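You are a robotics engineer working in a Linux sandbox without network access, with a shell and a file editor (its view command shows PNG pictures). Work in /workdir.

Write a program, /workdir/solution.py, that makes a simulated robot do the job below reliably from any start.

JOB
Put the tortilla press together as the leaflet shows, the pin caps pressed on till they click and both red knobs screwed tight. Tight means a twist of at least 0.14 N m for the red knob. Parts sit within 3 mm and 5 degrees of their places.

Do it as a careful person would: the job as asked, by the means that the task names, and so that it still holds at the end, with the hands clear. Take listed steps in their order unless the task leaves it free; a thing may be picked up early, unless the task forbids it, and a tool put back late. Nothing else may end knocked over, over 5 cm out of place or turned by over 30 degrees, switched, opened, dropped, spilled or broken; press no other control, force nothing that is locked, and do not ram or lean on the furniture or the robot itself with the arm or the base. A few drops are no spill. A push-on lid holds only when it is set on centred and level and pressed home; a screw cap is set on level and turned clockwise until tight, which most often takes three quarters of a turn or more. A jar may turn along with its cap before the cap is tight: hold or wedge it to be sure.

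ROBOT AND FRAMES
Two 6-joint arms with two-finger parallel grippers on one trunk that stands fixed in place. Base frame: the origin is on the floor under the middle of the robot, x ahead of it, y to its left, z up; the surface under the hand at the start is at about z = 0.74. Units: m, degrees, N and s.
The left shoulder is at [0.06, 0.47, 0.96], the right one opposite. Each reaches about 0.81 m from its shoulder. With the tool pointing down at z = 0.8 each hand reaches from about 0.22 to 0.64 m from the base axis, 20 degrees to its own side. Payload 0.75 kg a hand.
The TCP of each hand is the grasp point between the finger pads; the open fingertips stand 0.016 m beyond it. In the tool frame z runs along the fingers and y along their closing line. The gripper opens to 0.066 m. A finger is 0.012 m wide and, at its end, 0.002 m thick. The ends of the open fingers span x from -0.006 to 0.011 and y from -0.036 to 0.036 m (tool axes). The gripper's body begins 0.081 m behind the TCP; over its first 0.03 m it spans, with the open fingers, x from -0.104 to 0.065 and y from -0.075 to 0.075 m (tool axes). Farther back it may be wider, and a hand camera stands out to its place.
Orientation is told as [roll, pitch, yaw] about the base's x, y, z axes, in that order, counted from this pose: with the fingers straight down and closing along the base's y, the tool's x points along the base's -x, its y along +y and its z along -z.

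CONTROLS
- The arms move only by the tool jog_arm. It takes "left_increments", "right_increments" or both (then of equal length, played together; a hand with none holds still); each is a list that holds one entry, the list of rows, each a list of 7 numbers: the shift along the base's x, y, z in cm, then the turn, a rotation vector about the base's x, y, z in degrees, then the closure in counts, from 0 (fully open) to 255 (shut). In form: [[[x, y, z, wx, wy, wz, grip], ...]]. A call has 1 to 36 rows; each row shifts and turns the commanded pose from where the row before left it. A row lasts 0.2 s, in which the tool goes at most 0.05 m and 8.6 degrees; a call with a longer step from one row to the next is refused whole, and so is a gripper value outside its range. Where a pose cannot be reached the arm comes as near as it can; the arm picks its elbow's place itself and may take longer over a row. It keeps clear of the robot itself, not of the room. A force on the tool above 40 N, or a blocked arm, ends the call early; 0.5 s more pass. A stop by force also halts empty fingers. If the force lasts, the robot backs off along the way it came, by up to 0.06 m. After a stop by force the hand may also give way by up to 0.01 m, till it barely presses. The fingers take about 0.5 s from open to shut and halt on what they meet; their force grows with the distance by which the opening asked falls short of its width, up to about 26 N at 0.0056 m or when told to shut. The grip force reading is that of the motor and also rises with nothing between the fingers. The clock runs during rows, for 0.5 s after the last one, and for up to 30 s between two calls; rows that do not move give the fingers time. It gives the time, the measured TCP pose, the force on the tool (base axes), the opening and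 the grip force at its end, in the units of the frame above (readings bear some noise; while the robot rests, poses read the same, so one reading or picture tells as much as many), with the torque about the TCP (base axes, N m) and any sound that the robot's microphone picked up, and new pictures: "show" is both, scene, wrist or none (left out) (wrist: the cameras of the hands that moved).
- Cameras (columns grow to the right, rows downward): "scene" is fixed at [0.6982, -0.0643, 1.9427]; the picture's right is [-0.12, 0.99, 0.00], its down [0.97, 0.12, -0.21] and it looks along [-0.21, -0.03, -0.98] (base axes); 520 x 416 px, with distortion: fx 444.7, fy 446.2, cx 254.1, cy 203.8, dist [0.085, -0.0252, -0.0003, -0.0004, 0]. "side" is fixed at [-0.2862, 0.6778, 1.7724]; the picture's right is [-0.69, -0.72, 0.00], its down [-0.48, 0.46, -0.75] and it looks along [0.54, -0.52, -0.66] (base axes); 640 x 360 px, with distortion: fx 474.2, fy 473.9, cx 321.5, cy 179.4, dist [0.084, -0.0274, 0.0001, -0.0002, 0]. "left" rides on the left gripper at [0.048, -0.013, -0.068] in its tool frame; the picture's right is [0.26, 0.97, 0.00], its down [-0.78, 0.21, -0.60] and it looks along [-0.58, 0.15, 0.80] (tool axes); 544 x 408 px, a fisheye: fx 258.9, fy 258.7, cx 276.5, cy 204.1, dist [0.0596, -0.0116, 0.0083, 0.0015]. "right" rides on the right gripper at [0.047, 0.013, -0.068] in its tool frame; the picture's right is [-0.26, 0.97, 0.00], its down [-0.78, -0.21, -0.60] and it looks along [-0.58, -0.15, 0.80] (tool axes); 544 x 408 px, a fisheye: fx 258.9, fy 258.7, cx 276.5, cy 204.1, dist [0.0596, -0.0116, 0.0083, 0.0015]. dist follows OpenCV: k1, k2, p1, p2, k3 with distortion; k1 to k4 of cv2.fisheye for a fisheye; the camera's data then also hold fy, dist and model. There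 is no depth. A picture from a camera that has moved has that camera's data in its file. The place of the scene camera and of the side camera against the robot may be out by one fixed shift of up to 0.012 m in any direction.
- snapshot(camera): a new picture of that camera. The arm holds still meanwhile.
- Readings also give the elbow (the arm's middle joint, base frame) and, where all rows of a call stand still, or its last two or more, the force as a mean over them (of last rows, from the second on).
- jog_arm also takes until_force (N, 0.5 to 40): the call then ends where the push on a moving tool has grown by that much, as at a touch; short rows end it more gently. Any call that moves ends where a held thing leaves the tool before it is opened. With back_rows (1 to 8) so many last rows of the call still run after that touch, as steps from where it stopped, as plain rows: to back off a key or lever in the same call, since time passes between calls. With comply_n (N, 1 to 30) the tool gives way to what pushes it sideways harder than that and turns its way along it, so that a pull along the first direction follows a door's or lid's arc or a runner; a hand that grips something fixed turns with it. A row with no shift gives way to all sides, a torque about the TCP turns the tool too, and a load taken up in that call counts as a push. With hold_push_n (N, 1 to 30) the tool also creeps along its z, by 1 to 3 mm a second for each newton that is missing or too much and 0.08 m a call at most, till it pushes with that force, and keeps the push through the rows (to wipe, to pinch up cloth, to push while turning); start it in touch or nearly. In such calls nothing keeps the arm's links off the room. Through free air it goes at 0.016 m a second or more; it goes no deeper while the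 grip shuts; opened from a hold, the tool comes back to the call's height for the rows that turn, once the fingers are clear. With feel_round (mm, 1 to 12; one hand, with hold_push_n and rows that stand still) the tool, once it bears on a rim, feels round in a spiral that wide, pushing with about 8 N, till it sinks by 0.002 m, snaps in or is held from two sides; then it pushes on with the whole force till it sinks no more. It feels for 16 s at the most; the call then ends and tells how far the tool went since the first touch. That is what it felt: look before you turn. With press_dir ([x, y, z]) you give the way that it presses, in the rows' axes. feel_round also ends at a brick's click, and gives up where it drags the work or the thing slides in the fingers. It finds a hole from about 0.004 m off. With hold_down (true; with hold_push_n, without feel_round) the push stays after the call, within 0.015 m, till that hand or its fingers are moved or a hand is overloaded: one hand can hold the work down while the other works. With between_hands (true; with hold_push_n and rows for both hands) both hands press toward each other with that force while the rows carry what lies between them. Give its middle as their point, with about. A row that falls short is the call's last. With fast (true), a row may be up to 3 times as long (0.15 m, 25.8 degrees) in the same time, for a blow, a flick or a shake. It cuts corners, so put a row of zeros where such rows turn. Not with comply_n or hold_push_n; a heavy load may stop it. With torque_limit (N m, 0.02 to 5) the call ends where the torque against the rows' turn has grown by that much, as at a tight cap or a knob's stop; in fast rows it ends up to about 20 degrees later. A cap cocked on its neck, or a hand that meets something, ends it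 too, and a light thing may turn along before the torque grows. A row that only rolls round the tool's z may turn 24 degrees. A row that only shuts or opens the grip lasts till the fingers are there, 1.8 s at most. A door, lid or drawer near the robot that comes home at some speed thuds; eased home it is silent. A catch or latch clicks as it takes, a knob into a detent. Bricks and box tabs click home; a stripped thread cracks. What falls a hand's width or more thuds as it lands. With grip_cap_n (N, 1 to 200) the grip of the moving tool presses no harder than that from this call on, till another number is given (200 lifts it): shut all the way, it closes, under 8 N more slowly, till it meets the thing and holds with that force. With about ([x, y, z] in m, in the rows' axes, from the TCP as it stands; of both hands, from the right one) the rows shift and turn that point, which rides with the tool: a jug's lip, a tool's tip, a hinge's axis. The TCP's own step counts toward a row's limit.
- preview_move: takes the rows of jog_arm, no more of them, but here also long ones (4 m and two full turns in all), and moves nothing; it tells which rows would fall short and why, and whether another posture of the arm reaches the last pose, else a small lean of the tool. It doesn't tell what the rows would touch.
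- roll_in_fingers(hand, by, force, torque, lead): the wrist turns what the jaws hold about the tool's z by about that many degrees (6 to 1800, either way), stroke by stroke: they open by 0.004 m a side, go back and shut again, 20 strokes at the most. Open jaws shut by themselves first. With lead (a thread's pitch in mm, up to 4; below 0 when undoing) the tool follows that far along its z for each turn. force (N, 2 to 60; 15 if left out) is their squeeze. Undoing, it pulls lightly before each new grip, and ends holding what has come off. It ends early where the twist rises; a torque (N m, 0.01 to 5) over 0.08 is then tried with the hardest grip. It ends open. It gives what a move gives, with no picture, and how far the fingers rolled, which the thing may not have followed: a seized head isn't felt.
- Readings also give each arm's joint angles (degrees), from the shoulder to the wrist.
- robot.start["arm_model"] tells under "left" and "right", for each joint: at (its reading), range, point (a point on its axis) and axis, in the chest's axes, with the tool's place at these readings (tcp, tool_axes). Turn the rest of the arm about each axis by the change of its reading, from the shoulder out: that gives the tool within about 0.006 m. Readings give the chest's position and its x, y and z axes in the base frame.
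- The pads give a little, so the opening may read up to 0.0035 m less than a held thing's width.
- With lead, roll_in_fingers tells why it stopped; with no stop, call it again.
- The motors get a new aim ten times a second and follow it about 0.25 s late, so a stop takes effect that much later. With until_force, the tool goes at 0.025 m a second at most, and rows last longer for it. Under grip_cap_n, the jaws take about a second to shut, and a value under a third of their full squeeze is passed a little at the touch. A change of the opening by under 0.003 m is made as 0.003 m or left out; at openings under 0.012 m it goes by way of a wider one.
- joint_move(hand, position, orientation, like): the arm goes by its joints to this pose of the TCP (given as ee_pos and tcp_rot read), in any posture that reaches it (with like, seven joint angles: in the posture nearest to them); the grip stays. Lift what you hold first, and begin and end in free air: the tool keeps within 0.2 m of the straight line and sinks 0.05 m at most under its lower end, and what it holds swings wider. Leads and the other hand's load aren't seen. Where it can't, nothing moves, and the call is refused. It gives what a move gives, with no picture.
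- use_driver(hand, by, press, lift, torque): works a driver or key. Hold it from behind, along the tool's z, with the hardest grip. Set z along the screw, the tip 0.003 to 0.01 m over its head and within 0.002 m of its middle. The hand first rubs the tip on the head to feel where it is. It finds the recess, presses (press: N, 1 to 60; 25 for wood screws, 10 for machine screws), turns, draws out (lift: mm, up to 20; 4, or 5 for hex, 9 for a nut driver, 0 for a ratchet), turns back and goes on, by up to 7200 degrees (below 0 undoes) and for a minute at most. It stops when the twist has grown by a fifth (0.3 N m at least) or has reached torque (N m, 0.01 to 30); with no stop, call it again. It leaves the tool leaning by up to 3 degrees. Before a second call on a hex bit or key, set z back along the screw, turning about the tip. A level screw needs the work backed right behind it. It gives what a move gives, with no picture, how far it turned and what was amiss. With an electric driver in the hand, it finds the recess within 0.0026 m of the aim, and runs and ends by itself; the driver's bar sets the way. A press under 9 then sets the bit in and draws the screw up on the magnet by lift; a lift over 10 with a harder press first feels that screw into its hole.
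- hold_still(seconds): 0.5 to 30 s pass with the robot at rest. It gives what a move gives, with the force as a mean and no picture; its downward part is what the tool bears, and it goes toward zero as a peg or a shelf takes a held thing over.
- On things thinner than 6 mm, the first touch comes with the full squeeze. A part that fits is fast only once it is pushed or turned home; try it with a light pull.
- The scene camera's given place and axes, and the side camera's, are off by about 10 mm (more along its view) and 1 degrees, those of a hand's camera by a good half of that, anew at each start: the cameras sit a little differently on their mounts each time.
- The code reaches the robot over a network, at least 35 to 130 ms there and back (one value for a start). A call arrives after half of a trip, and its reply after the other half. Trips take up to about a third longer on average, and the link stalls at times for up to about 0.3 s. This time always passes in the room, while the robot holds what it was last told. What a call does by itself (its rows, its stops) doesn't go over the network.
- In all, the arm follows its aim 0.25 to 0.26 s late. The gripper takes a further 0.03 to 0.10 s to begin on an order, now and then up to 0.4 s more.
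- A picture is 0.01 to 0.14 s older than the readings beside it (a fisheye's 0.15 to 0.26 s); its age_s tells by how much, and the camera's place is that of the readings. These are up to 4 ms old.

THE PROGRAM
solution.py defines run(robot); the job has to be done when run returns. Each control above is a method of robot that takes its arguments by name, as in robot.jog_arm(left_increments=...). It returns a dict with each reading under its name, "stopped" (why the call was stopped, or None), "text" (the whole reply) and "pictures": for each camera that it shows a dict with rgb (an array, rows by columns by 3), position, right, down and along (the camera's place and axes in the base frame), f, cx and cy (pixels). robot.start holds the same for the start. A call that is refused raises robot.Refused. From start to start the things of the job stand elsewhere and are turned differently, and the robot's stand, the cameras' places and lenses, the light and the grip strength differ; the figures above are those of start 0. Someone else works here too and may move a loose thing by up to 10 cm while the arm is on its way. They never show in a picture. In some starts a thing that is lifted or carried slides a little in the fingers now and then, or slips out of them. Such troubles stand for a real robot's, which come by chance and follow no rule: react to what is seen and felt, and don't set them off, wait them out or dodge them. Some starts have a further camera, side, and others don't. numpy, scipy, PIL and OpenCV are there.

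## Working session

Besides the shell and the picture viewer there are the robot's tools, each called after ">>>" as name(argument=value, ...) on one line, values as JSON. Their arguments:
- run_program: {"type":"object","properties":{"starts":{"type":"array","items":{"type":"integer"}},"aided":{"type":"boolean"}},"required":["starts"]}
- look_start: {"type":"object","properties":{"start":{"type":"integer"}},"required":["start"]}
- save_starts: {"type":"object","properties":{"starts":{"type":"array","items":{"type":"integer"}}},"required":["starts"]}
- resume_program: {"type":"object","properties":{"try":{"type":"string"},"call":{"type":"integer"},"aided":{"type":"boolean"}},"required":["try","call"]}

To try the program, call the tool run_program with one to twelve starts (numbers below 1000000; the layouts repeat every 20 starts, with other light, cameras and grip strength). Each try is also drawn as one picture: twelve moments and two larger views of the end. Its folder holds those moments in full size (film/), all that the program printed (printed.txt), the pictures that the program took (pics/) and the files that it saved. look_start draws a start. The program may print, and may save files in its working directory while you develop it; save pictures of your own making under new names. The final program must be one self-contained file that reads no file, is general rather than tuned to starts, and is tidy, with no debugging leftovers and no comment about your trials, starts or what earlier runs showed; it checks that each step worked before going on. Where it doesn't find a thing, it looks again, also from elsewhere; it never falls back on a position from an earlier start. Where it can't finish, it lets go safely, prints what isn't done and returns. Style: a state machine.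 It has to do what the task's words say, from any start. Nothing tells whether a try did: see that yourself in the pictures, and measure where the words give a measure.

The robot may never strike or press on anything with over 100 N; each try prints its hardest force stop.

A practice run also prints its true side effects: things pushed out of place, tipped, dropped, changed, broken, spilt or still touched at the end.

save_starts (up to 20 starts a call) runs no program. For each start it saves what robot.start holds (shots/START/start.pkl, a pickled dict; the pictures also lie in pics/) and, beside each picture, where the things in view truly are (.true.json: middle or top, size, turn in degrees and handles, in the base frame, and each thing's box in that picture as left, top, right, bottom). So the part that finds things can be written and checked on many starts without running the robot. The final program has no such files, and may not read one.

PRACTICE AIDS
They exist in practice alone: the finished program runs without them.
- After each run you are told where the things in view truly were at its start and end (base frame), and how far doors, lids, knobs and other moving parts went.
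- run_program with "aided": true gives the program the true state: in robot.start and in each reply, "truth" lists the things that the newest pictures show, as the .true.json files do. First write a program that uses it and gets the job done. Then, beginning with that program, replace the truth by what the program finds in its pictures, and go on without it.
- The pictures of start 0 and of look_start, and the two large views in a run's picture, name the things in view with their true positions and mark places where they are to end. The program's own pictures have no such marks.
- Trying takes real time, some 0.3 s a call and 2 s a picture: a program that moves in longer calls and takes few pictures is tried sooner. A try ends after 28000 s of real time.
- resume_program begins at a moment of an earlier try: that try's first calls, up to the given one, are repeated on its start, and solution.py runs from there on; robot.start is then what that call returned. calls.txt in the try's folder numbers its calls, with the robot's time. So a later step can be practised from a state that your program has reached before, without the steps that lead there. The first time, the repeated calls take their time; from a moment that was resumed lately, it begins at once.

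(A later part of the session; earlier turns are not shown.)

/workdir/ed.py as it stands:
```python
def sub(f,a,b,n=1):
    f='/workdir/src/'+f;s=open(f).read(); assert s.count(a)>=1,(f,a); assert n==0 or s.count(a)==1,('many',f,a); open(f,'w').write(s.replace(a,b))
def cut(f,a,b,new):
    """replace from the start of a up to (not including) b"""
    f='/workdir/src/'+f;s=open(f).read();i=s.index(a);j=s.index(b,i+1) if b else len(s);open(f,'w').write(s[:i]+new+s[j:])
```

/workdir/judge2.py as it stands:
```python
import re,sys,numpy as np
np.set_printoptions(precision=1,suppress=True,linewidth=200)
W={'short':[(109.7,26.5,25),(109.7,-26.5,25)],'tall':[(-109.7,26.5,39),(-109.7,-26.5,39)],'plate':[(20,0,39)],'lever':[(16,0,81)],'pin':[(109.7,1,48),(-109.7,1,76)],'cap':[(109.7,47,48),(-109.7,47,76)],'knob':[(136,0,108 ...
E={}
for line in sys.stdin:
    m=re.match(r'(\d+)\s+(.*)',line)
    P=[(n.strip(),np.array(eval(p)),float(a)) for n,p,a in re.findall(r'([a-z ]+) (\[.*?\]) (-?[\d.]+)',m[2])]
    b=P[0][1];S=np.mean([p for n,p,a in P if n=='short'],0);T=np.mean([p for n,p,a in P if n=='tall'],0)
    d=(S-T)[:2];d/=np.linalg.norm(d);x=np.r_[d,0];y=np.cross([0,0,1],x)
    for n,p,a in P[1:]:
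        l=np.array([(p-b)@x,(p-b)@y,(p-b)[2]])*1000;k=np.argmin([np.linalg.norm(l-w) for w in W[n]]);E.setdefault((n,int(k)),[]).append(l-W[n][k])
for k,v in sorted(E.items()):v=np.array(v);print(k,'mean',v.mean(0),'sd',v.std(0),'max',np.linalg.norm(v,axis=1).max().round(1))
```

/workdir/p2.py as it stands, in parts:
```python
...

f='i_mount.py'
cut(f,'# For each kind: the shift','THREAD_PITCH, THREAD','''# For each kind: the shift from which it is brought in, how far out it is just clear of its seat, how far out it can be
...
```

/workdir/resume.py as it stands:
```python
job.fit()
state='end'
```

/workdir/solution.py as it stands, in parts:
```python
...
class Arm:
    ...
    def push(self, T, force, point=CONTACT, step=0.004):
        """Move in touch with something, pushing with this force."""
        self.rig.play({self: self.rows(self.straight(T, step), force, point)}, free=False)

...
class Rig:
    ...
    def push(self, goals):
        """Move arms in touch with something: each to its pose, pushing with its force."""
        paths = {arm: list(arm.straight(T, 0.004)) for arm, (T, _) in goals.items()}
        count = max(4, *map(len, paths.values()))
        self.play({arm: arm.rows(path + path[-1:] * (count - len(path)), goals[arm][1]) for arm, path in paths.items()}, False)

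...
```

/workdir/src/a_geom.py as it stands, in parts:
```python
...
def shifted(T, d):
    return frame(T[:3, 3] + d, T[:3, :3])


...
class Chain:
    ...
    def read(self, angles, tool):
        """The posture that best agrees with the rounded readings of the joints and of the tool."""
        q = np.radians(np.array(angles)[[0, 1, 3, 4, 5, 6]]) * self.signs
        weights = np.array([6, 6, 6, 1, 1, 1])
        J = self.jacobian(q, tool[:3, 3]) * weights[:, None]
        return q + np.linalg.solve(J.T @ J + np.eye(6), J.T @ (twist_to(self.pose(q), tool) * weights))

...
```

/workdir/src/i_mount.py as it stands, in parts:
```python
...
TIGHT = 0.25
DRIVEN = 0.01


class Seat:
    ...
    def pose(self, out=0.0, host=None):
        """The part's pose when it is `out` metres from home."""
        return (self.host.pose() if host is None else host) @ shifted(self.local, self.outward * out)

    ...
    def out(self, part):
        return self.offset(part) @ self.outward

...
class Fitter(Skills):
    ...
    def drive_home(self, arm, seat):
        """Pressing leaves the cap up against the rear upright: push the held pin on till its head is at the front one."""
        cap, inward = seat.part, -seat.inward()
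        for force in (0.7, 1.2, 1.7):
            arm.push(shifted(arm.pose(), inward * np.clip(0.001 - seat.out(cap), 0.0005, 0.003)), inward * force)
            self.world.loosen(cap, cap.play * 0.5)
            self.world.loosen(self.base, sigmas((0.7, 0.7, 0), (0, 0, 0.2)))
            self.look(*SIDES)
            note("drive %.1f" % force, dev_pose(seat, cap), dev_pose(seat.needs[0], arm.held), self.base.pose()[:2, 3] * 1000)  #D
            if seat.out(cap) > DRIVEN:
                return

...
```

```bash
cd /workdir && cat > /tmp/e.py <<'EOF'
exec(open('ed.py').read())
sub('i_mount.py','DRIVEN = 0.01\n','')
sub('i_mount.py','seat.out(cap) > DRIVEN','seat.out(cap) > -0.0005')
sub('i_mount.py','for force in (0.7, 1.2, 1.7):\n            arm.push(shifted(arm.pose(), inward * np.clip(0.001 - seat.out(cap), 0.0005, 0.003))','for force in (0.7, 1.2):\n            arm.push(shifted(arm.pose(), inward * np.clip(-seat.out(cap), 0.0005, 0.003))')
EOF
python3 /tmp/e.py && rm -f resume.py && sed -i "s/(109.7,1,48),(-109.7,1,76)/(109.7,0,48),(-109.7,0,76)/" judge2.py && python3 build.py final && grep -nE "note\(|MARKS|dev_|#D|open\(|pickle|time\.|print\(" solution.py; python3 -m pyflakes solution.py 2>&1 | head; grep -n "#" solution.py | cut -c1-170; awk 'length>135' solution.py | wc -l; cat src/a_geom.py src/c_vision.py
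```

```text
2873 lines
430:    """One camera picture with the robot's state at that time. Colours are judged against the tablecloth's."""
2596:                print(f"Setback: {trouble}.")
2602:        print("Not done: " + ", ".join(undone) + "." if undone else "The press is put together.")
python3.13: No module named pyflakes
16:# ---------------------------------------------------------------- geometry
186:# ---------------------------------------------------------------- shapes of the parts, in mm
418:# ---------------------------------------------------------------- pictures
688:# ---------------------------------------------------------------- what is where
985:# ---------------------------------------------------------------- finding parts
1221:# ---------------------------------------------------------------- moving the arms
1574:# ---------------------------------------------------------------- planning
1915:# ---------------------------------------------------------------- looking, taking and putting
2148:# ---------------------------------------------------------------- mounting the parts
2150:# For each kind: the shift from which it is brought in, how far out it is just clear of its seat, how far out it can be
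2151:# left and still stay (all in mm), and the standard deviations (mm, degrees) by which it can move in its seat.
2161:# For each kind: how far from its place it is aimed, and the steps by which the aim is varied (mm).
2557:# ---------------------------------------------------------------- the job
9
"""Puts the tortilla press together in the leaflet's order: uprights, plate, pin, cap, lever, pin, cap, knobs.

The parts are found and followed by fitting their shapes to the camera pictures; one Kalman filter holds their poses
along with the offsets of the arms and cameras. Job is the state machine: after each move it takes stock of what is
where, and chooses the next one.
"""
import itertools
import math
import re

import cv2
import numpy as np
from scipy.spatial import ConvexHull
from scipy.spatial.transform import Rotation

# ---------------------------------------------------------------- geometry

TABLE = 0.74
X, Y, Z = np.eye(3)
TOOL_DOWN = np.diag([-1.0, 1.0, -1.0])
norm = np.linalg.norm


def unit(v):
    return v / (norm(v, axis=-1, keepdims=True) + 1e-12)


def rot(vec):
    """Rotation matrix of a rotation vector in radians."""
    return cv2.Rodrigues(np.asarray(vec, float))[0]


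def turn(axis, degrees):
    return rot(axis * math.radians(degrees))


def rotvec(R):
    return Rotation.from_matrix(R).as_rotvec()


def frame(p=(0, 0, 0), R=None):
    T = np.eye(4)
    T[:3, 3] = p
    if R is not None:
        T[:3, :3] = R
    return T


def flat(x, y, yaw, z=TABLE):
    return frame((x, y, z), turn(Z, yaw))


def inv(T):
    return frame(-T[:3, :3].T @ T[:3, 3], T[:3, :3].T)


def apply(T, points):
    return np.asarray(points, float) @ T[:3, :3].T + T[:3, 3]


def shifted(T, d):
    return frame(T[:3, 3] + d, T[:3, :3])


def nudged(T, twist):
    """T shifted by twist[:3] and turned about its own origin by twist[3:]."""
    return frame(T[:3, 3] + twist[:3], rot(twist[3:]) @ T[:3, :3])


def turned(T, axis, degrees, centre):
    """T turned about the line through `centre` along `axis`."""
    R = turn(axis, degrees)
    return frame(centre - R @ centre, R) @ T


def twist_to(A, B):
    return np.r_[B[:3, 3] - A[:3, 3], rotvec(B[:3, :3] @ A[:3, :3].T)]


def angle(A, B):
    return math.degrees(norm(twist_to(A, B)[3:]))


def heading(v):
    return math.degrees(math.atan2(v[1], v[0]))


def wrap(degrees, period=360.0):
    return (degrees + period / 2) % period - period / 2


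def tool_axes(yaw, lean=0.0, side_lean=0.0):
    """Fingers down, then leaning toward the heading `yaw` and to the left of it."""
    return turn(Z, yaw) @ turn(X, side_lean) @ turn(Y, -lean) @ TOOL_DOWN


def spin(axis, angles):
    """Rotation matrices about the coordinate axis number `axis`, for any array of angles in radians."""
    R = np.zeros(np.shape(angles) + (3, 3))
    i, j = (axis + 1) % 3, (axis + 2) % 3
    R[..., axis, axis] = 1
    R[..., i, i] = R[..., j, j] = np.cos(angles)
    R[..., j, i] = np.sin(angles)
    R[..., i, j] = -R[..., j, i]
    return R


class Chain:
    """Kinematics of one arm: waist, shoulder, elbow and a spherical wrist. Takes arrays of postures, in radians."""

    LOW, HIGH = np.radians([-130, -70, 24, -160, 12, -165]), np.radians([130, 65, 160, 160, 118, 165])
    STIFFNESS = np.array([62, 280, 150, 115, 140, 100])

    def __init__(self, model, chest):
        points = np.array(model["point"])[[0, 1, 3, 4, 5, 6]] + chest
        mirror = np.sign(model["axis"][0][2])
        self.signs = np.array([mirror, 1, 1, mirror, 1, mirror])
        self.shoulder = points[1]
        upper = points[2] - points[1]
        self.upper = norm(upper)
        reach = upper[:2] @ unit(points[4, :2] - points[1, :2])
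        self.bend = math.atan2(reach, upper[2]) - math.radians(model["at"][1])
        self.fore = norm(points[4] - points[2])
        self.hand = norm(np.array(model["tcp"]) + chest - points[4])

    def read(self, angles, tool):
        """The posture that best agrees with the rounded readings of the joints and of the tool."""
        q = np.radians(np.array(angles)[[0, 1, 3, 4, 5, 6]]) * self.signs
        weights = np.array([6, 6, 6, 1, 1, 1])
        J = self.jacobian(q, tool[:3, 3]) * weights[:, None]
        return q + np.linalg.solve(J.T @ J + np.eye(6), J.T @ (twist_to(self.pose(q), tool) * weights))

    def links(self, q):
        """Tool pose, elbow and wrist."""
        waist = spin(2, q[..., 0])
        elbow = self.shoulder + (waist @ spin(1, q[..., 1] + self.bend))[..., 2] * self.upper
        forearm = waist @ spin(1, q[..., 1] + q[..., 2])
        wrist = elbow + forearm[..., 2] * self.fore
        T = np.tile(np.eye(4), q.shape[:-1] + (1, 1))
        T[..., :3, :3] = forearm @ spin(2, q[..., 3]) @ spin(1, q[..., 4]) @ spin(2, q[..., 5])
        T[..., :3, 3] = wrist + T[..., :3, 2] * self.hand
        return T, elbow, wrist

    def pose(self, q):
        return self.links(q)[0]

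    def jacobian(self, q, point):
        T, elbow, wrist = self.links(q)
        across, forearm = spin(2, q[0])[:, 1], unit(wrist - elbow)
        axes = np.array([Z, across, across, forearm, rot(forearm * q[3]) @ across, T[:3, 2]])
        arms = point - np.array([self.shoulder, self.shoulder, elbow, wrist, wrist, wrist])
        return np.vstack([np.cross(axes, arms).T, axes.T])

    def solve(self, T):
        """Joint angles with the elbow up; the elbow is nearly straight where the pose is out of reach."""
        w = T[..., :3, 3] - T[..., :3, 2] * self.hand - self.shoulder
        cos = np.clip((np.sum(w * w, -1) - self.upper ** 2 - self.fore ** 2) / (2 * self.upper * self.fore), -1, 0.995)
        knee = np.arccos(cos)
        rise = np.arctan2(self.fore * np.sin(knee), self.upper + self.fore * cos)
        q1, q3 = np.arctan2(w[..., 1], w[..., 0]), knee + self.bend
        q2 = np.arctan2(np.hypot(w[..., 0], w[..., 1]), w[..., 2]) - rise - self.bend
        W = np.swapaxes(spin(2, q1) @ spin(1, q2 + q3), -1, -2) @ T[..., :3, :3]
        return np.stack([q1, q2, q3, np.arctan2(W[..., 1, 2], W[..., 0, 2]), np.arccos(np.clip(W[..., 2, 2], -1, 1)),
                         np.arctan2(W[..., 2, 1], -W[..., 2, 0])], -1)

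    def margin(self, q):
        """Degrees by which a posture stays inside the joint ranges in use, and the elbow off the side wall."""
        elbow_y = self.shoulder[1] + self.upper * np.sin(q[..., 0]) * np.sin(q[..., 1] + self.bend)
        return np.minimum(np.degrees(np.minimum(q - self.LOW, self.HIGH - q).min(-1)), (elbow_y + 0.54) * 1000)

    def moment(self, q, load):
        """Torque on the shoulder while the hand carries the plate with its middle at `load` in the tool's frame."""
        T, _, wrist = self.links(q)
        middle = T[..., :3, 3] + np.einsum("...ij,...j->...i", T[..., :3, :3], load)
        ahead = spin(2, q[..., 0])[..., 0]
        return np.sum((16.9 * (wrist - self.shoulder) + 10.5 * (middle - self.shoulder)) * ahead, -1) + 1.2

    def droop(self, q):
        """How far the joints give under the arm's weight, and half the width of their friction bands."""
        forearm = self.fore * math.sin(q[1] + q[2])
        reach = self.upper * math.sin(q[1] + self.bend) + forearm
        return (np.radians([0, 2.3 * reach, 2.0 * forearm, 0, 0.15, -0.1]),
                np.radians([0.16, 0.25 + 1.15 * abs(reach), 0.42, 0.17, 0.2, 0.17]))


# ---------------------------------------------------------------- pictures

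def ramp(value, low, high):
    return np.clip((value - low) / (high - low), 0, 1)


def sample(image, uv):
    uv = uv.astype(np.float32)
    return cv2.remap(image, uv[..., 0], uv[..., 1], cv2.INTER_LINEAR, borderMode=cv2.BORDER_CONSTANT)


class Picture:
    """One camera picture with the robot's state at that time. Colours are judged against the tablecloth's."""

    def __init__(self, camera, data, state, tone=None):
        self.camera, self.state = camera, state
        self.focal, self.centre = np.float32([[data["f"], data["fy"]], [data["cx"], data["cy"]]])
        self.dist, self.fisheye = data["dist"], data["model"] == "fisheye"
        self.raw = data["rgb"]
        self.size = np.array(self.raw.shape[1::-1])
        self.tone, self.maps = tone, None

    def develop(self):
        """Work out the smoothed picture and how much each pixel looks like each colour."""
        if self.maps:
            return
        rgb = cv2.GaussianBlur(self.raw.astype(np.float32), (0, 0), 0.65)
        log = np.log(rgb + 6)
        red, yellow = log[..., 0] - log[..., 1], log[..., 1] - log[..., 2]
        if self.tone is None:
            cloth = (red < 0.02) & (yellow < 0.1) & (rgb[..., 1] > 70)
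        else:
            cloth = (np.abs(red - self.tone[0]) < 0.07) & (np.abs(yellow - self.tone[1]) < 0.09) & (rgb[..., 1] > 70)
        if cloth.sum() > (50 if self.tone is None else 8000):
            self.tone = [float(np.median(v[cloth])) for v in (red, yellow, rgb[..., 1])]
        self.tone = self.tone or [-0.15, -0.08, 170.0]
        red, yellow, light = red - self.tone[0], yellow - self.tone[1], rgb.max(2) / self.tone[2]
        lit = ramp(light, 0.07, 0.14)
        scarlet = ramp(red - 0.8 * np.maximum(yellow - 0.2, 0), 0.6, 0.85) * lit
        green = ramp(yellow - 2 * red, 0.35, 0.6) * ramp(-red, -0.06, 0.06) * lit
        warmth = red + 0.3 * np.minimum(yellow, red) - 0.14 * ramp(-light, -0.45, -0.25)
        wood = ramp(warmth, 0.24, 0.37) * (1 - ramp(red, 0.9, 1.1)) * lit
        paper = ramp(red, 0.09, 0.15) * ramp(-red, -0.34, -0.27) * ramp(-yellow, -0.33, -0.26) * ramp(light, 0.55, 0.7)
        cloth = ramp(-red, -0.2, -0.1) * (1 - green) * ramp(light, 0.25, 0.4)
        self.maps = [wood, scarlet, green, paper, np.ones_like(wood), cloth]
        self.rgb = rgb * (170 / self.tone[2])
        dim = 0.45 * ramp(-light, -0.3, -0.2)
        glossy = [np.maximum(m, cv2.dilate(m, np.ones((9, 9))) * (1 - cloth) * 0.7) for m in (scarlet, green)]
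        brown = np.maximum(wood, 0.7 * ramp(red, 0.2, 0.3) * ramp(-red, -1.1, -0.9) * ramp(light, 0.15, 0.25))
        self.insides = [np.maximum(m, dim * (1 - cloth)) for m in (brown, *glossy)] + self.maps[PAPER:]
        self.valid = np.zeros_like(wood)
        self.valid[2:-2, 2:-2] = 1
        if self.fisheye:
            rows, columns = np.indices(wood.shape)
            self.valid *= np.hypot(columns - self.centre[0], rows - self.centre[1]) < 0.525 * self.size[0]

    def project(self, points):
        """Pixels of points given in the camera's frame."""
        x, y, z = points[..., 0], points[..., 1], points[..., 2]
        k, r = self.dist, np.hypot(x, y) + 1e-9
        if self.fisheye:
            t = np.minimum(np.arctan2(r, z), 1.7)
            s = t * t
            gain = t * (1 + s * (k[0] + s * (k[1] + s * (k[2] + s * k[3])))) / r
        else:
            t = np.minimum(r / np.maximum(z, 1e-3), 1.2)
            gain = t * (1 + t * t * (k[0] + t * t * k[1])) / r
        return points[..., :2] * gain[..., None] * self.focal + self.centre

    def shows(self, uv):
        inside = np.all((uv > 2) & (uv < self.size - 3), -1)
        return inside & (norm(uv - self.centre, axis=-1) < 0.52 * self.size[0]) if self.fisheye else inside

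    def silhouette(self, shape, C):
        mask = np.zeros(self.raw.shape[:2], np.uint8)
        for piece in shape.pieces:
            if len(piece) < 40:
                piece = np.vstack([(piece[:, None] * w + piece * (1 - w)).reshape(-1, 3) for w in (0.25, 0.5)])
            uv = self.project(apply(C, piece)).astype(np.float32)
            if not np.all(np.abs(uv - self.size / 2) < self.size * 0.62, 1).any():
                continue
            cv2.fillConvexPoly(mask, np.round(cv2.convexHull(uv) * 8).astype(np.int32), 1, shift=3)
        return mask


def cast_all(scene, rays):
    """Distance to the first of the (shape, pose) pairs that each ray from the camera meets, and its index."""
    best, who = np.full(len(rays), np.inf), np.full(len(rays), -1)
    for k, (shape, C) in enumerate(scene):
        to = apply(C, shape.bound[:3])
        near = np.flatnonzero(to @ to - np.maximum(rays @ to, 0) ** 2 < shape.bound[3] ** 2)
        if len(near):
            t = shape.cast(-C[:3, 3] @ C[:3, :3], rays[near] @ C[:3, :3])
            closer = t < best[near]
            best[near[closer]], who[near[closer]] = t[closer], k
    return best, who


class Edges:
    """The edges of a shape that should show in a picture, each with the brightness steps found across it."""

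    def __init__(self, picture, shape, C, others, spacing=3.0, limit=450):
        self.picture, self.shape = picture, shape
        origin = -C[:3, 3] @ C[:3, :3]
        sight = shape.P - origin
        far = norm(sight, axis=1)
        sight /= far[:, None]
        a, b = np.sum(sight * shape.A, 1), np.sum(sight * shape.B, 1)
        rim = (a < 0) != (b < 0)
        length = picture.focal[0] * shape.step / far * np.sqrt(np.maximum(1 - np.sum(sight * shape.T, 1) ** 2, 0))
        use = (rim | ((np.maximum(a, b) < -0.12) & ~shape.smooth)) & (shape.rank < length / spacing)
        use[use] = picture.shows(picture.project(apply(C, shape.P[use])))
        use = np.flatnonzero(use)
        use = np.sort(use[np.argsort(shape.rank[use] / length[use])[:2 * limit]])
        out = unit(shape.A[use] + shape.B[use])
        along = np.where(shape.smooth[use, None], unit(np.cross(out, sight[use])), shape.T[use])
        side = unit(np.cross(along, sight[use]))
        side *= np.where(np.sum(side * out, 1) < 0, -1, 1)[:, None]
        points, side = apply(C, shape.P[use]), side @ C[:3, :3].T
        pixel = far[use, None] / picture.focal[0]
        clear = shape.cast(origin, unit(shape.P[use] + 2e-4 * out - origin)) > far[use] - 5e-4
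        scene = [(shape, C)] + others
        outer, behind = cast_all(scene, unit(points + 1.5 * pixel * side))
        inner = cast_all(others, unit(points - 1.5 * pixel * side))[0]
        keep = clear & (inner > far[use] - 0.001) & ((outer > far[use] - 0.002) | (behind == 0))
        keep &= np.cumsum(keep) * 0.618034 % 1 < limit / max(keep.sum(), 1)
        alike = np.array([s.material == shape.material for s, _ in scene] + [False])
        self.index, self.side = use[keep], side[keep]
        self.points, self.rim = shape.P[self.index], rim[self.index]
        self.colour, self.mark = shape.colour[self.index], shape.mark[self.index]
        self.free = self.rim & (behind[keep] < 0) & ~self.mark
        self.strong = self.rim & ~self.mark & (~alike[behind[keep]] | (self.colour != WOOD) & (behind[keep] > 0))
        self.along = along[keep] @ C[:3, :3].T
        self.count = len(self.index)

    def linearise(self, C):
        points = apply(C, self.points)
        uv = self.picture.project(points)
        slope = np.stack([(self.picture.project(points + 1e-6 * e) - uv) * 1e6 for e in np.eye(3)], 2)
        tangent = unit(np.einsum("nij,nj->ni", slope, self.along))
        normal = np.c_[-tangent[:, 1], tangent[:, 0]]
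        normal *= np.where(np.einsum("ni,nij,nj->n", normal, slope, self.side) < 0, -1, 1)[:, None]
        push = np.einsum("ni,nij->nj", normal, slope)
        self.uv, self.normal, self.tangent = uv, normal, tangent
        self.J = np.c_[push, np.cross(points - C[:3, 3], push)]

    def scan(self, reach, keep=4):
        """Find the likeliest steps within `reach` pixels to either side of each edge point."""
        picture = self.picture
        step = 0.5 if reach < 12 else 1.0
        offsets = np.arange(-math.ceil(reach) - 4, math.ceil(reach) + 4.01, step)
        grid = self.uv[:, None] + offsets[None, :, None] * self.normal[:, None]
        rgb = sum(sample(picture.rgb, grid + k * self.tangent[:, None]) for k in (-1.2, 0, 1.2)) / 3
        own = np.zeros(grid.shape[:2], np.float32)
        for colour in np.unique(self.colour):
            own[self.colour == colour] = sample(picture.insides[colour], grid[self.colour == colour])
        cloth, valid = sample(picture.maps[CLOTH], grid), sample(picture.valid, grid)
        one = round(1 / step)

        def at(values, shift):
            return values[:, 3 * one + shift:values.shape[1] - 3 * one + shift]

        def change(shift):
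            after, before = at(rgb, shift + one), at(rgb, shift - one)
            return norm(after - before, axis=2), after + before

        (left, _), (rise, level), (right, _) = change(-1), change(0), change(1)
        contrast = rise / np.sqrt(ramp(level.mean(2), -20, 240))
        inside = np.maximum(at(own, -2 * one), at(own, -3 * one))
        plausible = np.where(self.mark[:, None], 1, 0.1 + 0.9 * np.where(self.rim[:, None], inside,
                                                                         np.maximum(inside, at(own, 2 * one))))
        outside = np.maximum(at(cloth, 2 * one), at(cloth, 3 * one))
        weight = np.where(self.free[:, None], 0.45 + 0.55 * outside, np.where(self.strong, 0.8, 0.5)[:, None])
        weight = weight * plausible * ramp(contrast, 5, 24) * (rise >= np.maximum(left, right)) * (at(valid, 0) > 0.99)
        best = np.argsort(-weight, axis=1)[:, :keep]
        left, rise, right, self.weight = (np.take_along_axis(v, best, 1) for v in (left, rise, right, weight))
        shift = np.clip((left - right) / np.minimum(left - 2 * rise + right, -1e-6) / 2, -0.5, 0.5)
        self.offset = offsets[best + 3 * one] + shift * step
        middle = len(offsets) // 2
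        self.seen = valid[:, middle] > 0.99
        self.lit = 0.2 + 0.8 * ramp(rgb[:, middle - 3 * one:middle + 3 * one].max((1, 2)), 55, 100)

    def search(self, cover, reach, rng):
        """The twist within the given covariance that lays the edges on the most steps."""
        root = np.linalg.cholesky(cover + 1e-14 * np.eye(6))
        thin = slice(None, None, 1 + self.count // 160)
        G, offset, weight = self.J[thin] @ root, self.offset[thin], self.weight[thin]
        values, axes = np.linalg.eigh(G.T @ G / len(G))
        tries, blur = rng.normal(size=(1200, 6)) * 1.3, max(reach / 5, 0.8)
        tries[0] = 0
        while True:
            bins = np.arange(-reach - blur, reach + 1.5 * blur, blur / 2)
            table = (weight[:, None] * np.exp(-0.5 * ((bins[:, None] - offset[:, None]) / blur) ** 2)).max(2)
            table[:, [0, -1]] = 0
            cells = np.clip(np.rint((tries @ G.T - bins[0]) / (blur / 2)), 0, len(bins) - 1).astype(int)
            score = table[np.arange(len(G)), cells].mean(1) - 0.004 * np.sum(tries * tries, 1)
            elite = tries[np.argsort(-score)[:12]]
            if blur < 0.85:
                return root @ elite[0]
            scale = np.minimum(0.6 * blur / np.sqrt(np.maximum(values, 1e-9)), 0.7)
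            tries = np.vstack([elite, np.repeat(elite, 50, 0) + (rng.normal(size=(600, 6)) * scale) @ axes.T])
            blur = max(blur * 0.65, 0.8)

    def settle(self, start, cover, before):
        """Robust least squares from the twist `start`; `before` is how far the pose has left its prior already."""
        prior, d = np.linalg.inv(cover + 1e-14 * np.eye(6)), start
        J = np.c_[self.J, self.rim]
        for width in (1.6, 1.2, 1.0, 0.9):
            miss = self.offset - (self.J @ d)[:, None]
            fit = self.weight / (1 + (miss / width) ** 2) ** 2
            pick = np.argmax(fit, 1)[:, None]
            self.miss, w, self.found = (np.take_along_axis(v, pick, 1)[:, 0] for v in (miss, fit, self.weight))
            w = w * 5 / max(1, w.sum() / 40)
            H, g = J.T @ (w[:, None] * J), J.T @ (w * self.miss)
            swell = H[:6, 6] / (H[6, 6] + 1 / 0.25 ** 2)
            H, g = H[:6, :6] - np.outer(swell, H[6, :6]), g[:6] - swell * g[6]
            move = np.linalg.solve(H + prior, g - prior @ (before + d))
            d, g = d + move, g - H @ move
        self.H, self.g = H, g
        self.good = (np.abs(self.miss) < 1.1) * ramp(self.found, 0.1, 0.4)
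        judged = self.strong & self.seen
        self.support = float(np.maximum(self.good, self.lit)[judged].sum())
        self.quality = float(self.good[judged].sum() / max(self.support, 1))
        across = self.normal * (self.good * judged)[:, None]
        self.cornered = np.linalg.eigvalsh(across.T @ across)[0] > 4
        self.score = float(np.sum((self.good - 0.5) * self.seen * np.where(self.strong, 1, 0.5)))
        return d


def fit_shape(picture, shape, C, cover, others, rng):
    """Fit a shape's pose C in the camera's frame, known within `cover`. Returns the pose and its edges, or None."""
    start, edges = C, None
    for attempt in range(4):
        edges = Edges(picture, shape, C, others)
        if edges.strong.sum() < 8:
            return None
        edges.linearise(C)
        scatter = math.sqrt(np.percentile(np.einsum("ni,ij,nj->n", edges.J, cover, edges.J), 85))
        reach = min(3 * scatter + 1.5, 70) if attempt == 0 else min(3 * scatter + 1.5, 2.5 + 0.25 * moved)
        edges.scan(reach, 4 if reach < 15 else 7)
        shrink = min(1.0, reach / (3 * scatter)) ** 2
        guess = edges.search(cover * shrink, reach, rng) if reach > 3 else np.zeros(6)
        d = edges.settle(guess, cover, twist_to(start, C))
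        C, moved = nudged(C, d), np.percentile(np.abs(edges.J @ d), 90)
        if moved < 2.5:
            break
    return C, edges


def mark_contrast(picture, shape, C, scene):
    """How clearly the shape's holes look dark and its studs grey, summed over those in view. A cap's closed end
    in the place of its hole counts against it."""
    total = 0.0
    marks = [(centre, normal, 2.8, 9.0, True) for centre, normal, _, _ in shape.holes]
    marks += [(np.append(v.mean(0)[:2], v[:, 2].min() + 0.002) * 1000, Z, 1.0, 8.0, False)
              for v, colour in zip(shape.pieces, shape.colours) if colour == OTHER and v[:, 2].min() > 0.015]
    for centre, normal, inner, outer, hole in marks:
        ring = unit(lathe([(0, 1)], int(np.argmax(np.abs(normal))), sides=8))
        points = apply(C, (centre + np.vstack([ring * inner, ring * outer])) / 1000)
        far, uv = norm(points, axis=1), picture.project(points)
        facing = -unit(points[0]) @ C[:3, :3] @ normal
        pixels = picture.focal[0] * (0.007 * facing if hole else 0.004) / far[0]
        if pixels > 2 and picture.shows(uv).all() and (cast_all(scene, unit(points))[0] > far - 0.003).all():
            rgb = sample(picture.rgb, uv[None])[0] + 10
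            value = rgb.max(1) if hole else rgb[:, 0] / rgb[:, 2]
            contrast = 1 - value[:8].mean() / np.median(value[8:])
            MARKS.append((hole, pixels, contrast))  #D
            total += min(pixels / 5, 1) * (2 * contrast - 0.5 if shape.material == "green" else contrast)
    return total
```

```bash
cd /workdir && grep -v "#D$" src/d_world.py
```

```text
# ---------------------------------------------------------------- what is where

def sigmas(mm, degrees):
    return np.r_[np.broadcast_to(mm, 3) / 1000, np.radians(np.broadcast_to(degrees, 3))]


def cross_matrix(v):
    return np.array([[0, -v[2], v[1]], [v[2], 0, -v[0]], [-v[1], v[0], 0]])


def about(point, origin, sigma):
    """Covariance at a frame's origin of shifts, and of turns about another point."""
    A = np.block([[np.eye(3), cross_matrix(point - origin)], [np.zeros((3, 3)), np.eye(3)]]) * sigma
    return A @ A.T


SIDES = ("left", "right")
STATES = 6 * 26
JOINT_OFFSETS = np.radians([1.0, 0.6, 0.7, 2.8, 2.0, 3.0])
HAND_PLAY = sigmas(0.5, 0.2)
TABLE_PLAY = sigmas((5, 5, 0.05), (0.05, 0.05, 5))


class Node:
    """A frame with an uncertain pose in its parent's frame; it owns six states of the filter."""

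    def __init__(self, slot, parent, local):
        self.states, self.parent, self.local = slice(6 * slot, 6 * slot + 6), parent, local

    def pose(self):
        return self.parent.pose() @ self.local if self.parent else self.local

    def correct(self, local, change):
        self.local = nudged(local, change)

    def jacobian(self, point):
        J = self.parent.jacobian(point) if self.parent else np.zeros((6, STATES))
        R = self.parent.pose()[:3, :3] if self.parent else np.eye(3)
        lever = cross_matrix(self.pose()[:3, 3] - point)
        J[:, self.states] = np.block([[R, lever @ R], [np.zeros((3, 3)), R]])
        return J


class Flange(Node):
    """The tool where the joint readings and their unknown offsets put it."""

    def __init__(self, slot, chain):
        super().__init__(slot, None, np.zeros(6))
        self.chain, self.q, self.cached = chain, None, None

    def read(self, q):
        self.q, self.cached = q, None

    def pose(self):
        if self.cached is None:
            self.cached = self.chain.pose(self.q + self.local)
        return self.cached

    def correct(self, local, change):
        self.local, self.cached = local + change, None

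    def jacobian(self, point):
        J = np.zeros((6, STATES))
        J[:, self.states] = self.chain.jacobian(self.q + self.local, point)
        return J


class Part(Node):
    def __init__(self, slot, kind):
        super().__init__(slot, None, np.eye(4))
        self.kind, self.shape, self.known = kind, SHAPES[kind], False
        self.doubt, self.certainty, self.play = 0, 0.0, TABLE_PLAY


class World:
    """One Kalman filter over the arms' offsets, the cameras' places and the parts' poses."""

    KINDS = ("leaflet", "base", "plate", "lever", "rest", "tall", "tall", "short", "short",
             "pin", "pin", "knob", "knob", "cap", "cap")

    def __init__(self, start):
        self.rng = np.random.default_rng(0)
        self.P = np.zeros((STATES, STATES))
        slots = itertools.count()
        chest = np.array(start["chest position"])
        self.chains = {s: Chain(start["arm_model"][s], chest) for s in SIDES}
        self.flanges = {s: Flange(next(slots), self.chains[s]) for s in SIDES}
        self.hands = {s: Node(next(slots), self.flanges[s], np.eye(4)) for s in SIDES}
        self.state, self.tones, self.cameras = None, {}, {}
        self.set_state(self.read_state(start))
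        for name, data in start["pictures"].items():
            axes = Rotation.from_matrix(np.c_[data["right"], data["down"], data["along"]])
            given = frame(data["position"], axes.as_matrix())
            if name in SIDES:
                given = inv(self.flanges[name].pose()) @ given
            self.cameras[name] = Node(next(slots), self.hands.get(name), given)
        self.parts = [Part(next(slots), kind) for kind in self.KINDS]
        self.nodes = [*self.flanges.values(), *self.hands.values(), *self.cameras.values(), *self.parts]
        self.doubt_calibration()

    def of_kind(self, kind):
        return [p for p in self.parts if p.kind == kind]

    def read_state(self, reply):
        state = {}
        for s in SIDES:
            R = Rotation.from_euler("xyz", reply[s + "_tcp_rot"], degrees=True).as_matrix() @ TOOL_DOWN
            state[s] = (self.chains[s].read(reply[s + "_joint angles"], frame(reply[s + "_ee_pos"], R)),
                        reply[s + "_opening"])
        return state

    def set_state(self, state):
        """Take over joint readings. The farther an arm has moved, the less is known of its hand's play."""
        for s in SIDES:
            moved = np.abs(state[s][0] - self.state[s][0]).max() if self.state else 1.0
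            kept, hand = math.exp(-moved / 0.25), self.hands[s]
            self.flanges[s].read(state[s][0])
            hand.local = nudged(np.eye(4), kept * twist_to(np.eye(4), hand.local))
            self.P[hand.states] *= kept
            self.P[:, hand.states] *= kept
            self.loosen(hand, HAND_PLAY * math.sqrt(1 - kept ** 2))
        self.state = state

    def save(self):
        return self.P.copy(), [node.local for node in self.nodes]

    def restore(self, saved):
        self.P = saved[0].copy()
        for node, local in zip(self.nodes, saved[1]):
            node.correct(local, np.zeros(6))

    def loosen(self, node, sigma):
        """Add uncertainty: six standard deviations, or a covariance."""
        self.P[node.states, node.states] += np.diag(sigma ** 2) if sigma.ndim == 1 else sigma

    def reset(self, node, sigma):
        self.P[node.states] = self.P[:, node.states] = 0
        self.loosen(node, sigma)

    def put(self, part, parent, local, sigma, play=TABLE_PLAY):
        """Give a part a pose in its parent's frame; `play` is how it could shift there unnoticed."""
        part.parent, part.local, part.known, part.doubt, part.play = parent, local, True, 0, play
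        self.reset(part, sigma)

    def doubt_calibration(self):
        for s in SIDES:
            self.reset(self.flanges[s], JOINT_OFFSETS)
        for name, camera in self.cameras.items():
            R = camera.local[:3, :3]
            shift, tilt = ((4, 4, 9), 0.7) if name in SIDES else ((12, 12, 20), 1.2)
            axes = np.kron(np.eye(2), R) * sigmas(shift, tilt)
            self.reset(camera, axes @ axes.T)

    def picture(self, camera, data):
        picture = Picture(camera, data, self.state, self.tones.get(camera))
        picture.develop()
        self.tones[camera] = picture.tone
        return picture

    def posture(self, side):
        return self.flanges[side].q + self.flanges[side].local

    def arm_shapes(self, side, hand=None):
        """The arm's shapes with their poses: as it is, or with the hand at the given pose."""
        chain, half = self.chains[side], self.state[side][1] / 2
        hand, q = (self.hands[side].pose(), self.posture(side)) if hand is None else (hand, chain.solve(hand))
        links = ((chain.shoulder, q[1] + chain.bend), (chain.links(q)[1], q[1] + q[2]))
        return ([(PALM, hand)] + [(f, hand @ frame(Y * half * s)) for f, s in zip(FINGERS, (1, -1))]
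                + [(LINK, frame(at, spin(2, q[0]) @ spin(1, pitch))) for at, pitch in links])

    def scene_from(self, camera, without=()):
        """All known shapes with their poses in a camera's frame."""
        view = inv(self.cameras[camera].pose())
        things = [(p.shape, p.pose()) for p in self.parts if p.known and p not in without] + ROOM
        for side in SIDES:
            things += self.arm_shapes(side)[side == camera:]
        return [(shape, view @ T) for shape, T in things]

    def relation(self, camera, part):
        """A part's pose in a camera's frame, and how it changes with the states."""
        eye, T = self.cameras[camera].pose(), part.pose()
        J = part.jacobian(T[:3, 3]) - self.cameras[camera].jacobian(T[:3, 3])
        return inv(eye) @ T, np.kron(np.eye(2), eye[:3, :3].T) @ J

    def measure(self, picture, part):
        """Fit a part in a picture. Seen end on, a knob is a ball whose outline tells nothing of its tilt."""
        C, A = self.relation(picture.camera, part)
        if not picture.shows(picture.project(apply(C, part.shape.skin))).any():
            return None
        far = norm(apply(C, part.shape.bound[:3]))
        end_on = (unit(C[:3, 3]) @ C[:3, 2]) ** 4 * (part.kind == "knob")
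        floor = np.diag(sigmas(0.1 + 0.8 * far, 0.1) ** 2)
        cover = A @ self.P @ A.T + floor
        fit = fit_shape(picture, part.shape, C, cover, self.scene_from(picture.camera, [part]), self.rng)
        if fit is None:
            return None
        found, edges = fit
        soften = np.linalg.inv(np.eye(6) + edges.H @ (floor + end_on * about(C[:3, 2] * 0.022, 0, sigmas(0, 12))))
        edges.H, edges.g, edges.pose = soften @ edges.H, soften @ edges.g, found
        pull = edges.H @ twist_to(C, found) + edges.g
        shift = cover @ np.linalg.solve(np.eye(6) + edges.H @ cover, pull)
        edges.surprise = math.sqrt(max(shift @ np.linalg.solve(cover, shift), 0))
        plain_to_see = part.shape.material == "pale" and part.parent is self.cameras[picture.camera].parent is not None
        edges.doubtful = edges.support >= 20 and (edges.quality < (0.8 if plain_to_see else 0.65) or edges.surprise > 4.5)
        return edges

    def absorb(self, camera, part, edges):
        """Iterated Kalman update with one fitted pose."""
        before, change = [n.local for n in self.nodes], np.zeros(STATES)
        for _ in range(4):
            C, A = self.relation(camera, part)
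            gain = self.P @ A.T @ np.linalg.inv(np.eye(6) + edges.H @ A @ self.P @ A.T)
            step = gain @ (edges.H @ (twist_to(C, edges.pose) + A @ change) + edges.g) - change
            change += step
            for node, local in zip(self.nodes, before):
                node.correct(local, change[node.states])
            if np.abs(step).max() < 0.004:
                break
        self.P -= gain @ edges.H @ A @ self.P
        self.P = (self.P + self.P.T) / 2

    def stands_level(self, part, other):
        """Learn that a held part has been set on the table on which the other part lies."""
        point, up = part.pose()[:3, 3], np.r_[part.parent.pose()[2, :3], 0, 0, 0] * 0.0015
        self.loosen(part, np.outer(up, up))
        h = (part.jacobian(point) - other.jacobian(point))[2]
        gain = self.P @ h / (h @ self.P @ h + 0.0001 ** 2)
        change = gain * (other.pose()[2, 3] - point[2])
        for node in self.nodes:
            node.correct(node.local, change[node.states])
        self.P -= np.outer(gain, h @ self.P)

    def check_direction(self, picture, part):
        """Gather what the holes and studs tell about which end is which; turn the part round if it is wrong."""
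        flip = frame(R=turn(Z, 180))
        C, scene = self.relation(picture.camera, part)[0], self.scene_from(picture.camera, [part])
        part.certainty += mark_contrast(picture, part.shape, C, scene)
        part.certainty -= mark_contrast(picture, part.shape, C @ flip, scene)
        if part.certainty < 0:
            part.local, part.certainty = part.local @ flip, -part.certainty

    def bare_share(self, picture, part):
        """How much of the place where a part should show is bare cloth."""
        C, shape = self.relation(picture.camera, part)[0], part.shape
        points, middle = apply(C, shape.skin), apply(C, shape.bound[:3])
        facing = -np.sum(unit(points) * unit(shape.skin_area @ C[:3, :3].T), 1) > 0.4
        points += unit(middle - points) * min(2 * norm(middle) / picture.focal[0], 0.006)
        uv = picture.project(points)
        use = facing & picture.shows(uv)
        use[use] = cast_all(self.scene_from(picture.camera, [part]), unit(points[use]))[0] > norm(points[use], axis=1)
        return float(sample(picture.maps[CLOTH], uv[None, use]).mean()) if use.sum() > 0.3 * facing.sum() + 2 else 0.0

    def track(self, picture, part, may_shift):
        """Fit a part where it is expected; if that doesn't suit, allow for its having shifted."""
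        edges = self.measure(picture, part)
        if may_shift and edges and edges.doubtful:
            firm = self.P.copy()
            for loose in (part, part.parent)[:1 + (part.kind == "knob" and part.parent in self.parts)]:
                self.loosen(loose, loose.play)
            again = self.measure(picture, part)
            needed = max(0.7, edges.quality + (0.15 if edges.surprise < 4.5 else -0.05))
            if again and again.support >= 20 and again.cornered and again.quality > needed:
                return again
            self.P = firm
        return edges

    def learn(self, picture, part, edges):
        """Take over a fit if it is good enough."""
        edges.taken = edges.quality > 0.55 and edges.support >= 10 and edges.surprise < 6
        if edges.taken:
            self.absorb(picture.camera, part, edges)
            part.doubt = 0
            if part.kind in ("lever", "cap") and part.parent is None:
                self.check_direction(picture, part)
        return edges

    def observe(self, picture, parts, trust=False):
        """Fit these parts in a picture, the doubtful ones last, and learn from the good fits. Returns the fits by
        part. A part hasn't shifted if something that is mounted on it is plainly still in its place."""
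        fits, doubtful = {}, []
        for part in parts:
            edges = self.measure(picture, part) if part.known else None
            if edges and edges.doubtful and not trust:
                doubtful.append(part)
            elif edges:
                fits[part] = self.learn(picture, part, edges)
        for part in doubtful:
            anchored = any(p.parent is part and e.taken and e.support >= 40 and e.quality > 0.8 for p, e in fits.items())
            edges = self.track(picture, part, not anchored)
            if edges:
                fits[part] = self.learn(picture, part, edges)
        for part, edges in fits.items():
            if not edges.taken and not trust:
                part.doubt += 2 if self.bare_share(picture, part) > 0.3 else edges.support >= 25 and edges.quality < 0.3
        return fits
```

```bash
cd /workdir && grep -v "#D$" src/e_search.py
```

```text
# ---------------------------------------------------------------- finding parts

def lying(height, axis, degrees):
    return frame((0, 0, height / 1000), turn(axis, degrees))


RESTS = {kind: [np.eye(4)] for kind in SHAPES}
RESTS["cap"] = [lying(11, X, 0), lying(9, Y, 90), lying(9, Y, -90)]
RESTS["pin"] = [lying(10.6, Y, 3.8)]
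RESTS["knob"] += [lying(18.5, Y, 95), lying(9.5, Y, 71), lying(36, Y, 180)]
for name in ("tall", "short"):
    RESTS[name] += [lying(10, X, 90), lying(15, Y, 90)]
PIN_PLACES = [frame((-0.046, y, 0.021)) for y in (0.028, -0.028)]
TABLE_AREA = (0.18, 0.9, -0.62, 0.6)
TABLE_TOP = Shape([(block((x, y, -1), (x + 195, y + 230, 0)), OTHER)
                   for x in range(160, 930, 195) for y in range(-630, 700, 230)])


class View:
    """What speaks for and against a part of each colour at each pixel, leaving out what is explained already."""

    def __init__(self, world, picture):
        world.set_state(picture.state)
        self.picture, self.eye = picture, world.cameras[picture.camera].pose()
        self.known = picture.valid * self.cover(TABLE_TOP, frame(Z * TABLE))
        if picture.camera not in SIDES:
            self.known *= 1 - self.cover(SHELF, np.eye(4))
        for side in SIDES:
            for shape, T in world.arm_shapes(side):
                if side != picture.camera or shape in FINGERS:
                    self.known *= 1 - self.cover(shape, T)
        maps = picture.maps
        self.against = np.maximum.reduce([maps[CLOTH]] + [0.5 * m for m in maps[:OTHER]])
        self.claims = [m.copy() for m in maps[:OTHER]]
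        for part in world.parts:
            if part.known:
                self.explain(part.shape, part.pose())

    def cover(self, shape, T):
        return cv2.dilate(self.picture.silhouette(shape, inv(self.eye) @ T), np.ones((5, 5)))

    def explain(self, shape, T):
        free = 1 - self.cover(shape, T)
        self.against = self.against * free
        for colour in range(OTHER) if PAPER in shape.colours else {WOOD, *shape.colours} - {OTHER}:
            self.claims[colour] *= free

    def votes(self, colour):
        claim = self.claims[colour]
        return (claim - self.against * (1 - claim)) * self.known


def evidence(views, shape, rest, spots, count=None):
    """For each (x, y, z, yaw): the area that the shape would explain in all views, less what speaks against it,
    the area that is judged at all, and the area that it would cover."""
    spin_z = spin(2, spots[:, 3]).astype(np.float32).swapaxes(1, 2)
    points = apply(rest, shape.skin[:count]).astype(np.float32) @ spin_z + spots[:, None, :3].astype(np.float32)
    areas = (shape.skin_area[:count] @ rest[:3, :3].T).astype(np.float32) @ spin_z
    colours, total = shape.skin_colour[:count], np.zeros((3, len(spots)))
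    for view in views:
        eye = view.eye.astype(np.float32)
        sight = points - eye[:3, 3]
        facing = np.maximum(-np.einsum("nmk,nmk->nm", areas, sight), 0) / np.sqrt(np.einsum("nmk,nmk->nm", sight, sight))
        uv = view.picture.project(sight @ eye[:3, :3])
        for colour in set(colours) - {OTHER}:
            mine = colours == colour
            votes = sample(view.maps[colour], uv[:, mine])
            total[0] += np.sum(votes * facing[:, mine], 1)
            total[1] += np.sum(np.abs(votes) * facing[:, mine], 1)
        total[2] += facing.sum(1) / len(views)
    return total


def search(views, shape, rests, area, floor, rng):
    """The pose of a shape at rest within (x0, x1, y0, y1) that explains the most: (pose, score, purity, views)."""
    for view in views:
        view.maps = {c: view.votes(c) for c in set(shape.colours) - {OTHER}}
    size = min(max(shape.bound[3] / 8, 0.005), 0.015)
    grid = np.stack(np.meshgrid(np.arange(*area[:2], size), np.arange(*area[2:], size)), -1)
    best, colour = (None, 0.0, 0.0, 0.0), shape.colours[0]
    for rest in rests:
        middle = apply(rest, np.median(shape.skin[shape.skin_colour == colour], 0))
        rest = shifted(rest, -middle * (1, 1, 0))
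        seeds = np.dstack([grid, floor(grid) + middle[2]])
        votes = sum(sample(v.maps[colour], v.picture.project(apply(inv(v.eye), seeds))) for v in views)
        seeds = seeds[votes > min(0.6, 0.4 * votes.max() + 0.1)] - Z * middle[2]
        if not len(seeds):
            continue
        turns = int(np.clip(9000 / len(seeds), 3, 24))
        spots = np.c_[np.repeat(seeds, turns, 0), spread(turns * len(seeds)) * 2 * math.pi][rng.permutation(turns * len(seeds))[:12000]]
        spots = spots[np.argsort(-evidence(views, shape, rest, spots, 24)[0])[:60]]
        spots = np.vstack([spots + (0, 0, 0, k * math.pi / 2) for k in range(4)])
        for scale in (1.0, 0.6, 0.35, 0.2, 0.0):
            score, judged, covered = evidence(views, shape, rest, spots)
            top = np.argsort(-score)[:16]
            if scale:
                noise = rng.normal(size=(240, 4)) * (size, size, 0, min(0.5, 2 * size / shape.bound[3])) * scale
                spots = np.vstack([spots[top], np.repeat(spots[top], 15, 0) + noise])
        k = top[0]
        if score[k] > best[1]:
            best = (frame(spots[k, :3], spin(2, spots[k, 3])) @ rest, score[k], score[k] / judged[k], judged[k] / covered[k])
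    return best


class Finder:
    """Finds parts in a set of pictures and enters them in the world."""

    TURNS = {"plate": (0, 90, 180, 270), "tall": (0, 45, 90, 135), "short": (0, 45, 90, 135), "cap": (0, 90, 180, 270)}

    def __init__(self, world, pictures):
        self.world, self.pictures, self.now = world, pictures, world.state
        for picture in pictures:
            picture.develop()
        self.renew()

    def renew(self):
        self.views = [View(self.world, p) for p in self.pictures]
        self.world.set_state(self.now)

    def each_picture(self):
        for picture in self.pictures:
            self.world.set_state(picture.state)
            yield picture
        self.world.set_state(self.now)

    def floor(self, xy, below):
        """Height of what a loose part would rest on: the table, or one of the broad parts below."""
        height = np.full(xy.shape[:-1], TABLE)
        for part in below:
            T, (centre, half) = part.pose(), part.shape.boxes[0]
            over = np.all(np.abs((xy - T[:2, 3]) @ T[:2, :2]) < (0.13 if part.kind == "base" else half[0], half[1]), -1)
            height = np.where(over, np.maximum(height, T[2, 3] + centre[2] + half[2]), height)
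        return height

    def candidate(self, kind, area=TABLE_AREA, fallen=False, rests=None):
        below = [p for p in self.world.parts if fallen and p.known and p.kind in ("base", "plate")]
        T, score, purity, seen = search(self.views, SHAPES[kind], rests or RESTS[kind][:None if fallen else 1], area,
                                        lambda xy: self.floor(xy, below), self.world.rng)
        return (T, score) if purity > (0.4 if kind in ("cap", "knob") else 0.6) and seen > 0.45 else (None, 0.0)

    def judge(self, part, T):
        """How well the part's edges, and its holes and studs, would agree with all the pictures at the pose T."""
        world, total = self.world, np.zeros(2)
        turning = float(np.clip(0.5 / part.shape.bound[3], 3, 10))
        if part.kind == "knob" and T[2, 2] < 0.9:
            world.put(part, None, T, *[about(T[:3, 2] * 0.02, 0, sigmas((3, 3, 1.5), 12))] * 2)
        else:
            world.put(part, None, T, sigmas((3, 3, 0.4), (0.3, 0.3, 0.01 if part.kind == "knob" else turning)))
        for picture in self.each_picture():
            edges = world.measure(picture, part)
            if edges:
                total += edges.score, mark_contrast(picture, part.shape, edges.pose, world.scene_from(picture.camera, [part]))
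        part.known = False
        return total

    def enter(self, guesses):
        """Enter the best of these guesses (part, pose, whether at its ordinary rest), turned the likeliest way."""
        options = []
        for part, T, ordinary in guesses:
            middle = apply(T, part.shape.bound[:3] * (part.kind != "plate"))
            turns = self.TURNS.get(part.kind, (0,)) if ordinary else (0, 180)
            options += [(part, turned(T, Z, a, middle), 1.25 if ordinary else 1.0) for a in turns]
        part, T, _ = max(options, key=lambda option: self.judge(*option[:2]) @ (1, 40) * option[2])
        self.judge(part, T)
        part.known, part.certainty = True, 0.0
        self.refine([part])
        for view in self.views:
            view.explain(part.shape, part.pose())
        return part

    def tell_roll(self, lever, T):
        """Give a fallen lever the shape that suits the side it lies on. Returns its pose."""
        def score(option):
            lever.shape, pose = option
            return self.judge(lever, pose) @ (1, 40)

        lever.shape, T = max(itertools.product(LEVERS, (T, T @ frame(R=turn(Z, 180)))), key=score)
        return T

    def refine(self, parts):
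        for picture in self.each_picture():
            self.world.observe(picture, parts, trust=True)

    def calibrate(self, base):
        """Learn the offsets of the arms and cameras from the base. A false first fit would mislead the later ones,
        so each picture of a camera goes first once, and the order that explains the most edges counts."""
        world = self.world
        for camera in ("scene", *SIDES):
            own, start, results = [p for p in self.pictures if p.camera == camera], world.save(), []
            for first in range(len(own)):
                world.restore(start)
                fits = []
                for picture in own[first:] + own[:first]:
                    world.set_state(picture.state)
                    fits += world.observe(picture, [base], trust=True).values()
                results.append((sum(edges.score for edges in fits if edges.taken), world.save()))
            world.restore(max(results, key=lambda result: result[0])[1])
        world.set_state(self.now)

    def find(self, kinds, area=TABLE_AREA, fallen=False):
        """Find as many of the missing parts of these look-alike kinds as the pictures show."""
        while True:
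            missing = list({p.kind: p for p in self.world.parts if p.kind in kinds and not p.known}.values())
            found = [(p, *self.candidate(p.kind, area, fallen)) for p in missing]
            part, T, _ = max(found, key=lambda c: c[2], default=[None] * 3)
            if T is None:
                return
            if fallen and part.kind == "lever":
                T = self.tell_roll(part, T)
            guesses = [(p, T, True) for p in missing]
            if fallen and len(RESTS[part.kind]) > 1:
                x, y, _ = apply(T, part.shape.bound[:3])
                spot = x - 0.03, x + 0.03, y - 0.03, y + 0.03
                nearby = [(p, self.candidate(p.kind, spot, True, [rest])[0], k == 0) for p in missing for k, rest in enumerate(RESTS[p.kind])]
                guesses = [guess for guess in nearby if guess[1] is not None] or guesses
            self.enter(guesses)

    def find_pins_on_rest(self):
        rest = self.world.of_kind("rest")[0]
        for pin in self.world.of_kind("pin"):
            if rest.known and not pin.known:
                places = [rest.pose() @ frame(R=turn(Z, a)) @ place for a in (0, 180) for place in PIN_PLACES]
                for view in self.views:
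                    view.maps = {GREEN: view.votes(GREEN), WOOD: np.zeros_like(view.known)}
                spots = np.array([(*T[:3, 3], math.radians(heading(T[:3, 0]))) for T in places])
                score, judged, _ = evidence(self.views, pin.shape, np.eye(4), spots)
                if score.max() > 1e-4 and score.max() > 0.3 * judged[np.argmax(score)]:
                    self.enter([(pin, places[np.argmax(score)], True)])

    def find_all(self, area=TABLE_AREA, fallen=False):
        for kinds in ("leaflet", "base", "plate", "lever", "rest", "knob", "pin", "tall short", "knob", "cap"):
            if kinds == "pin":
                self.find_pins_on_rest()
            self.find(kinds.split(), area, fallen)
```

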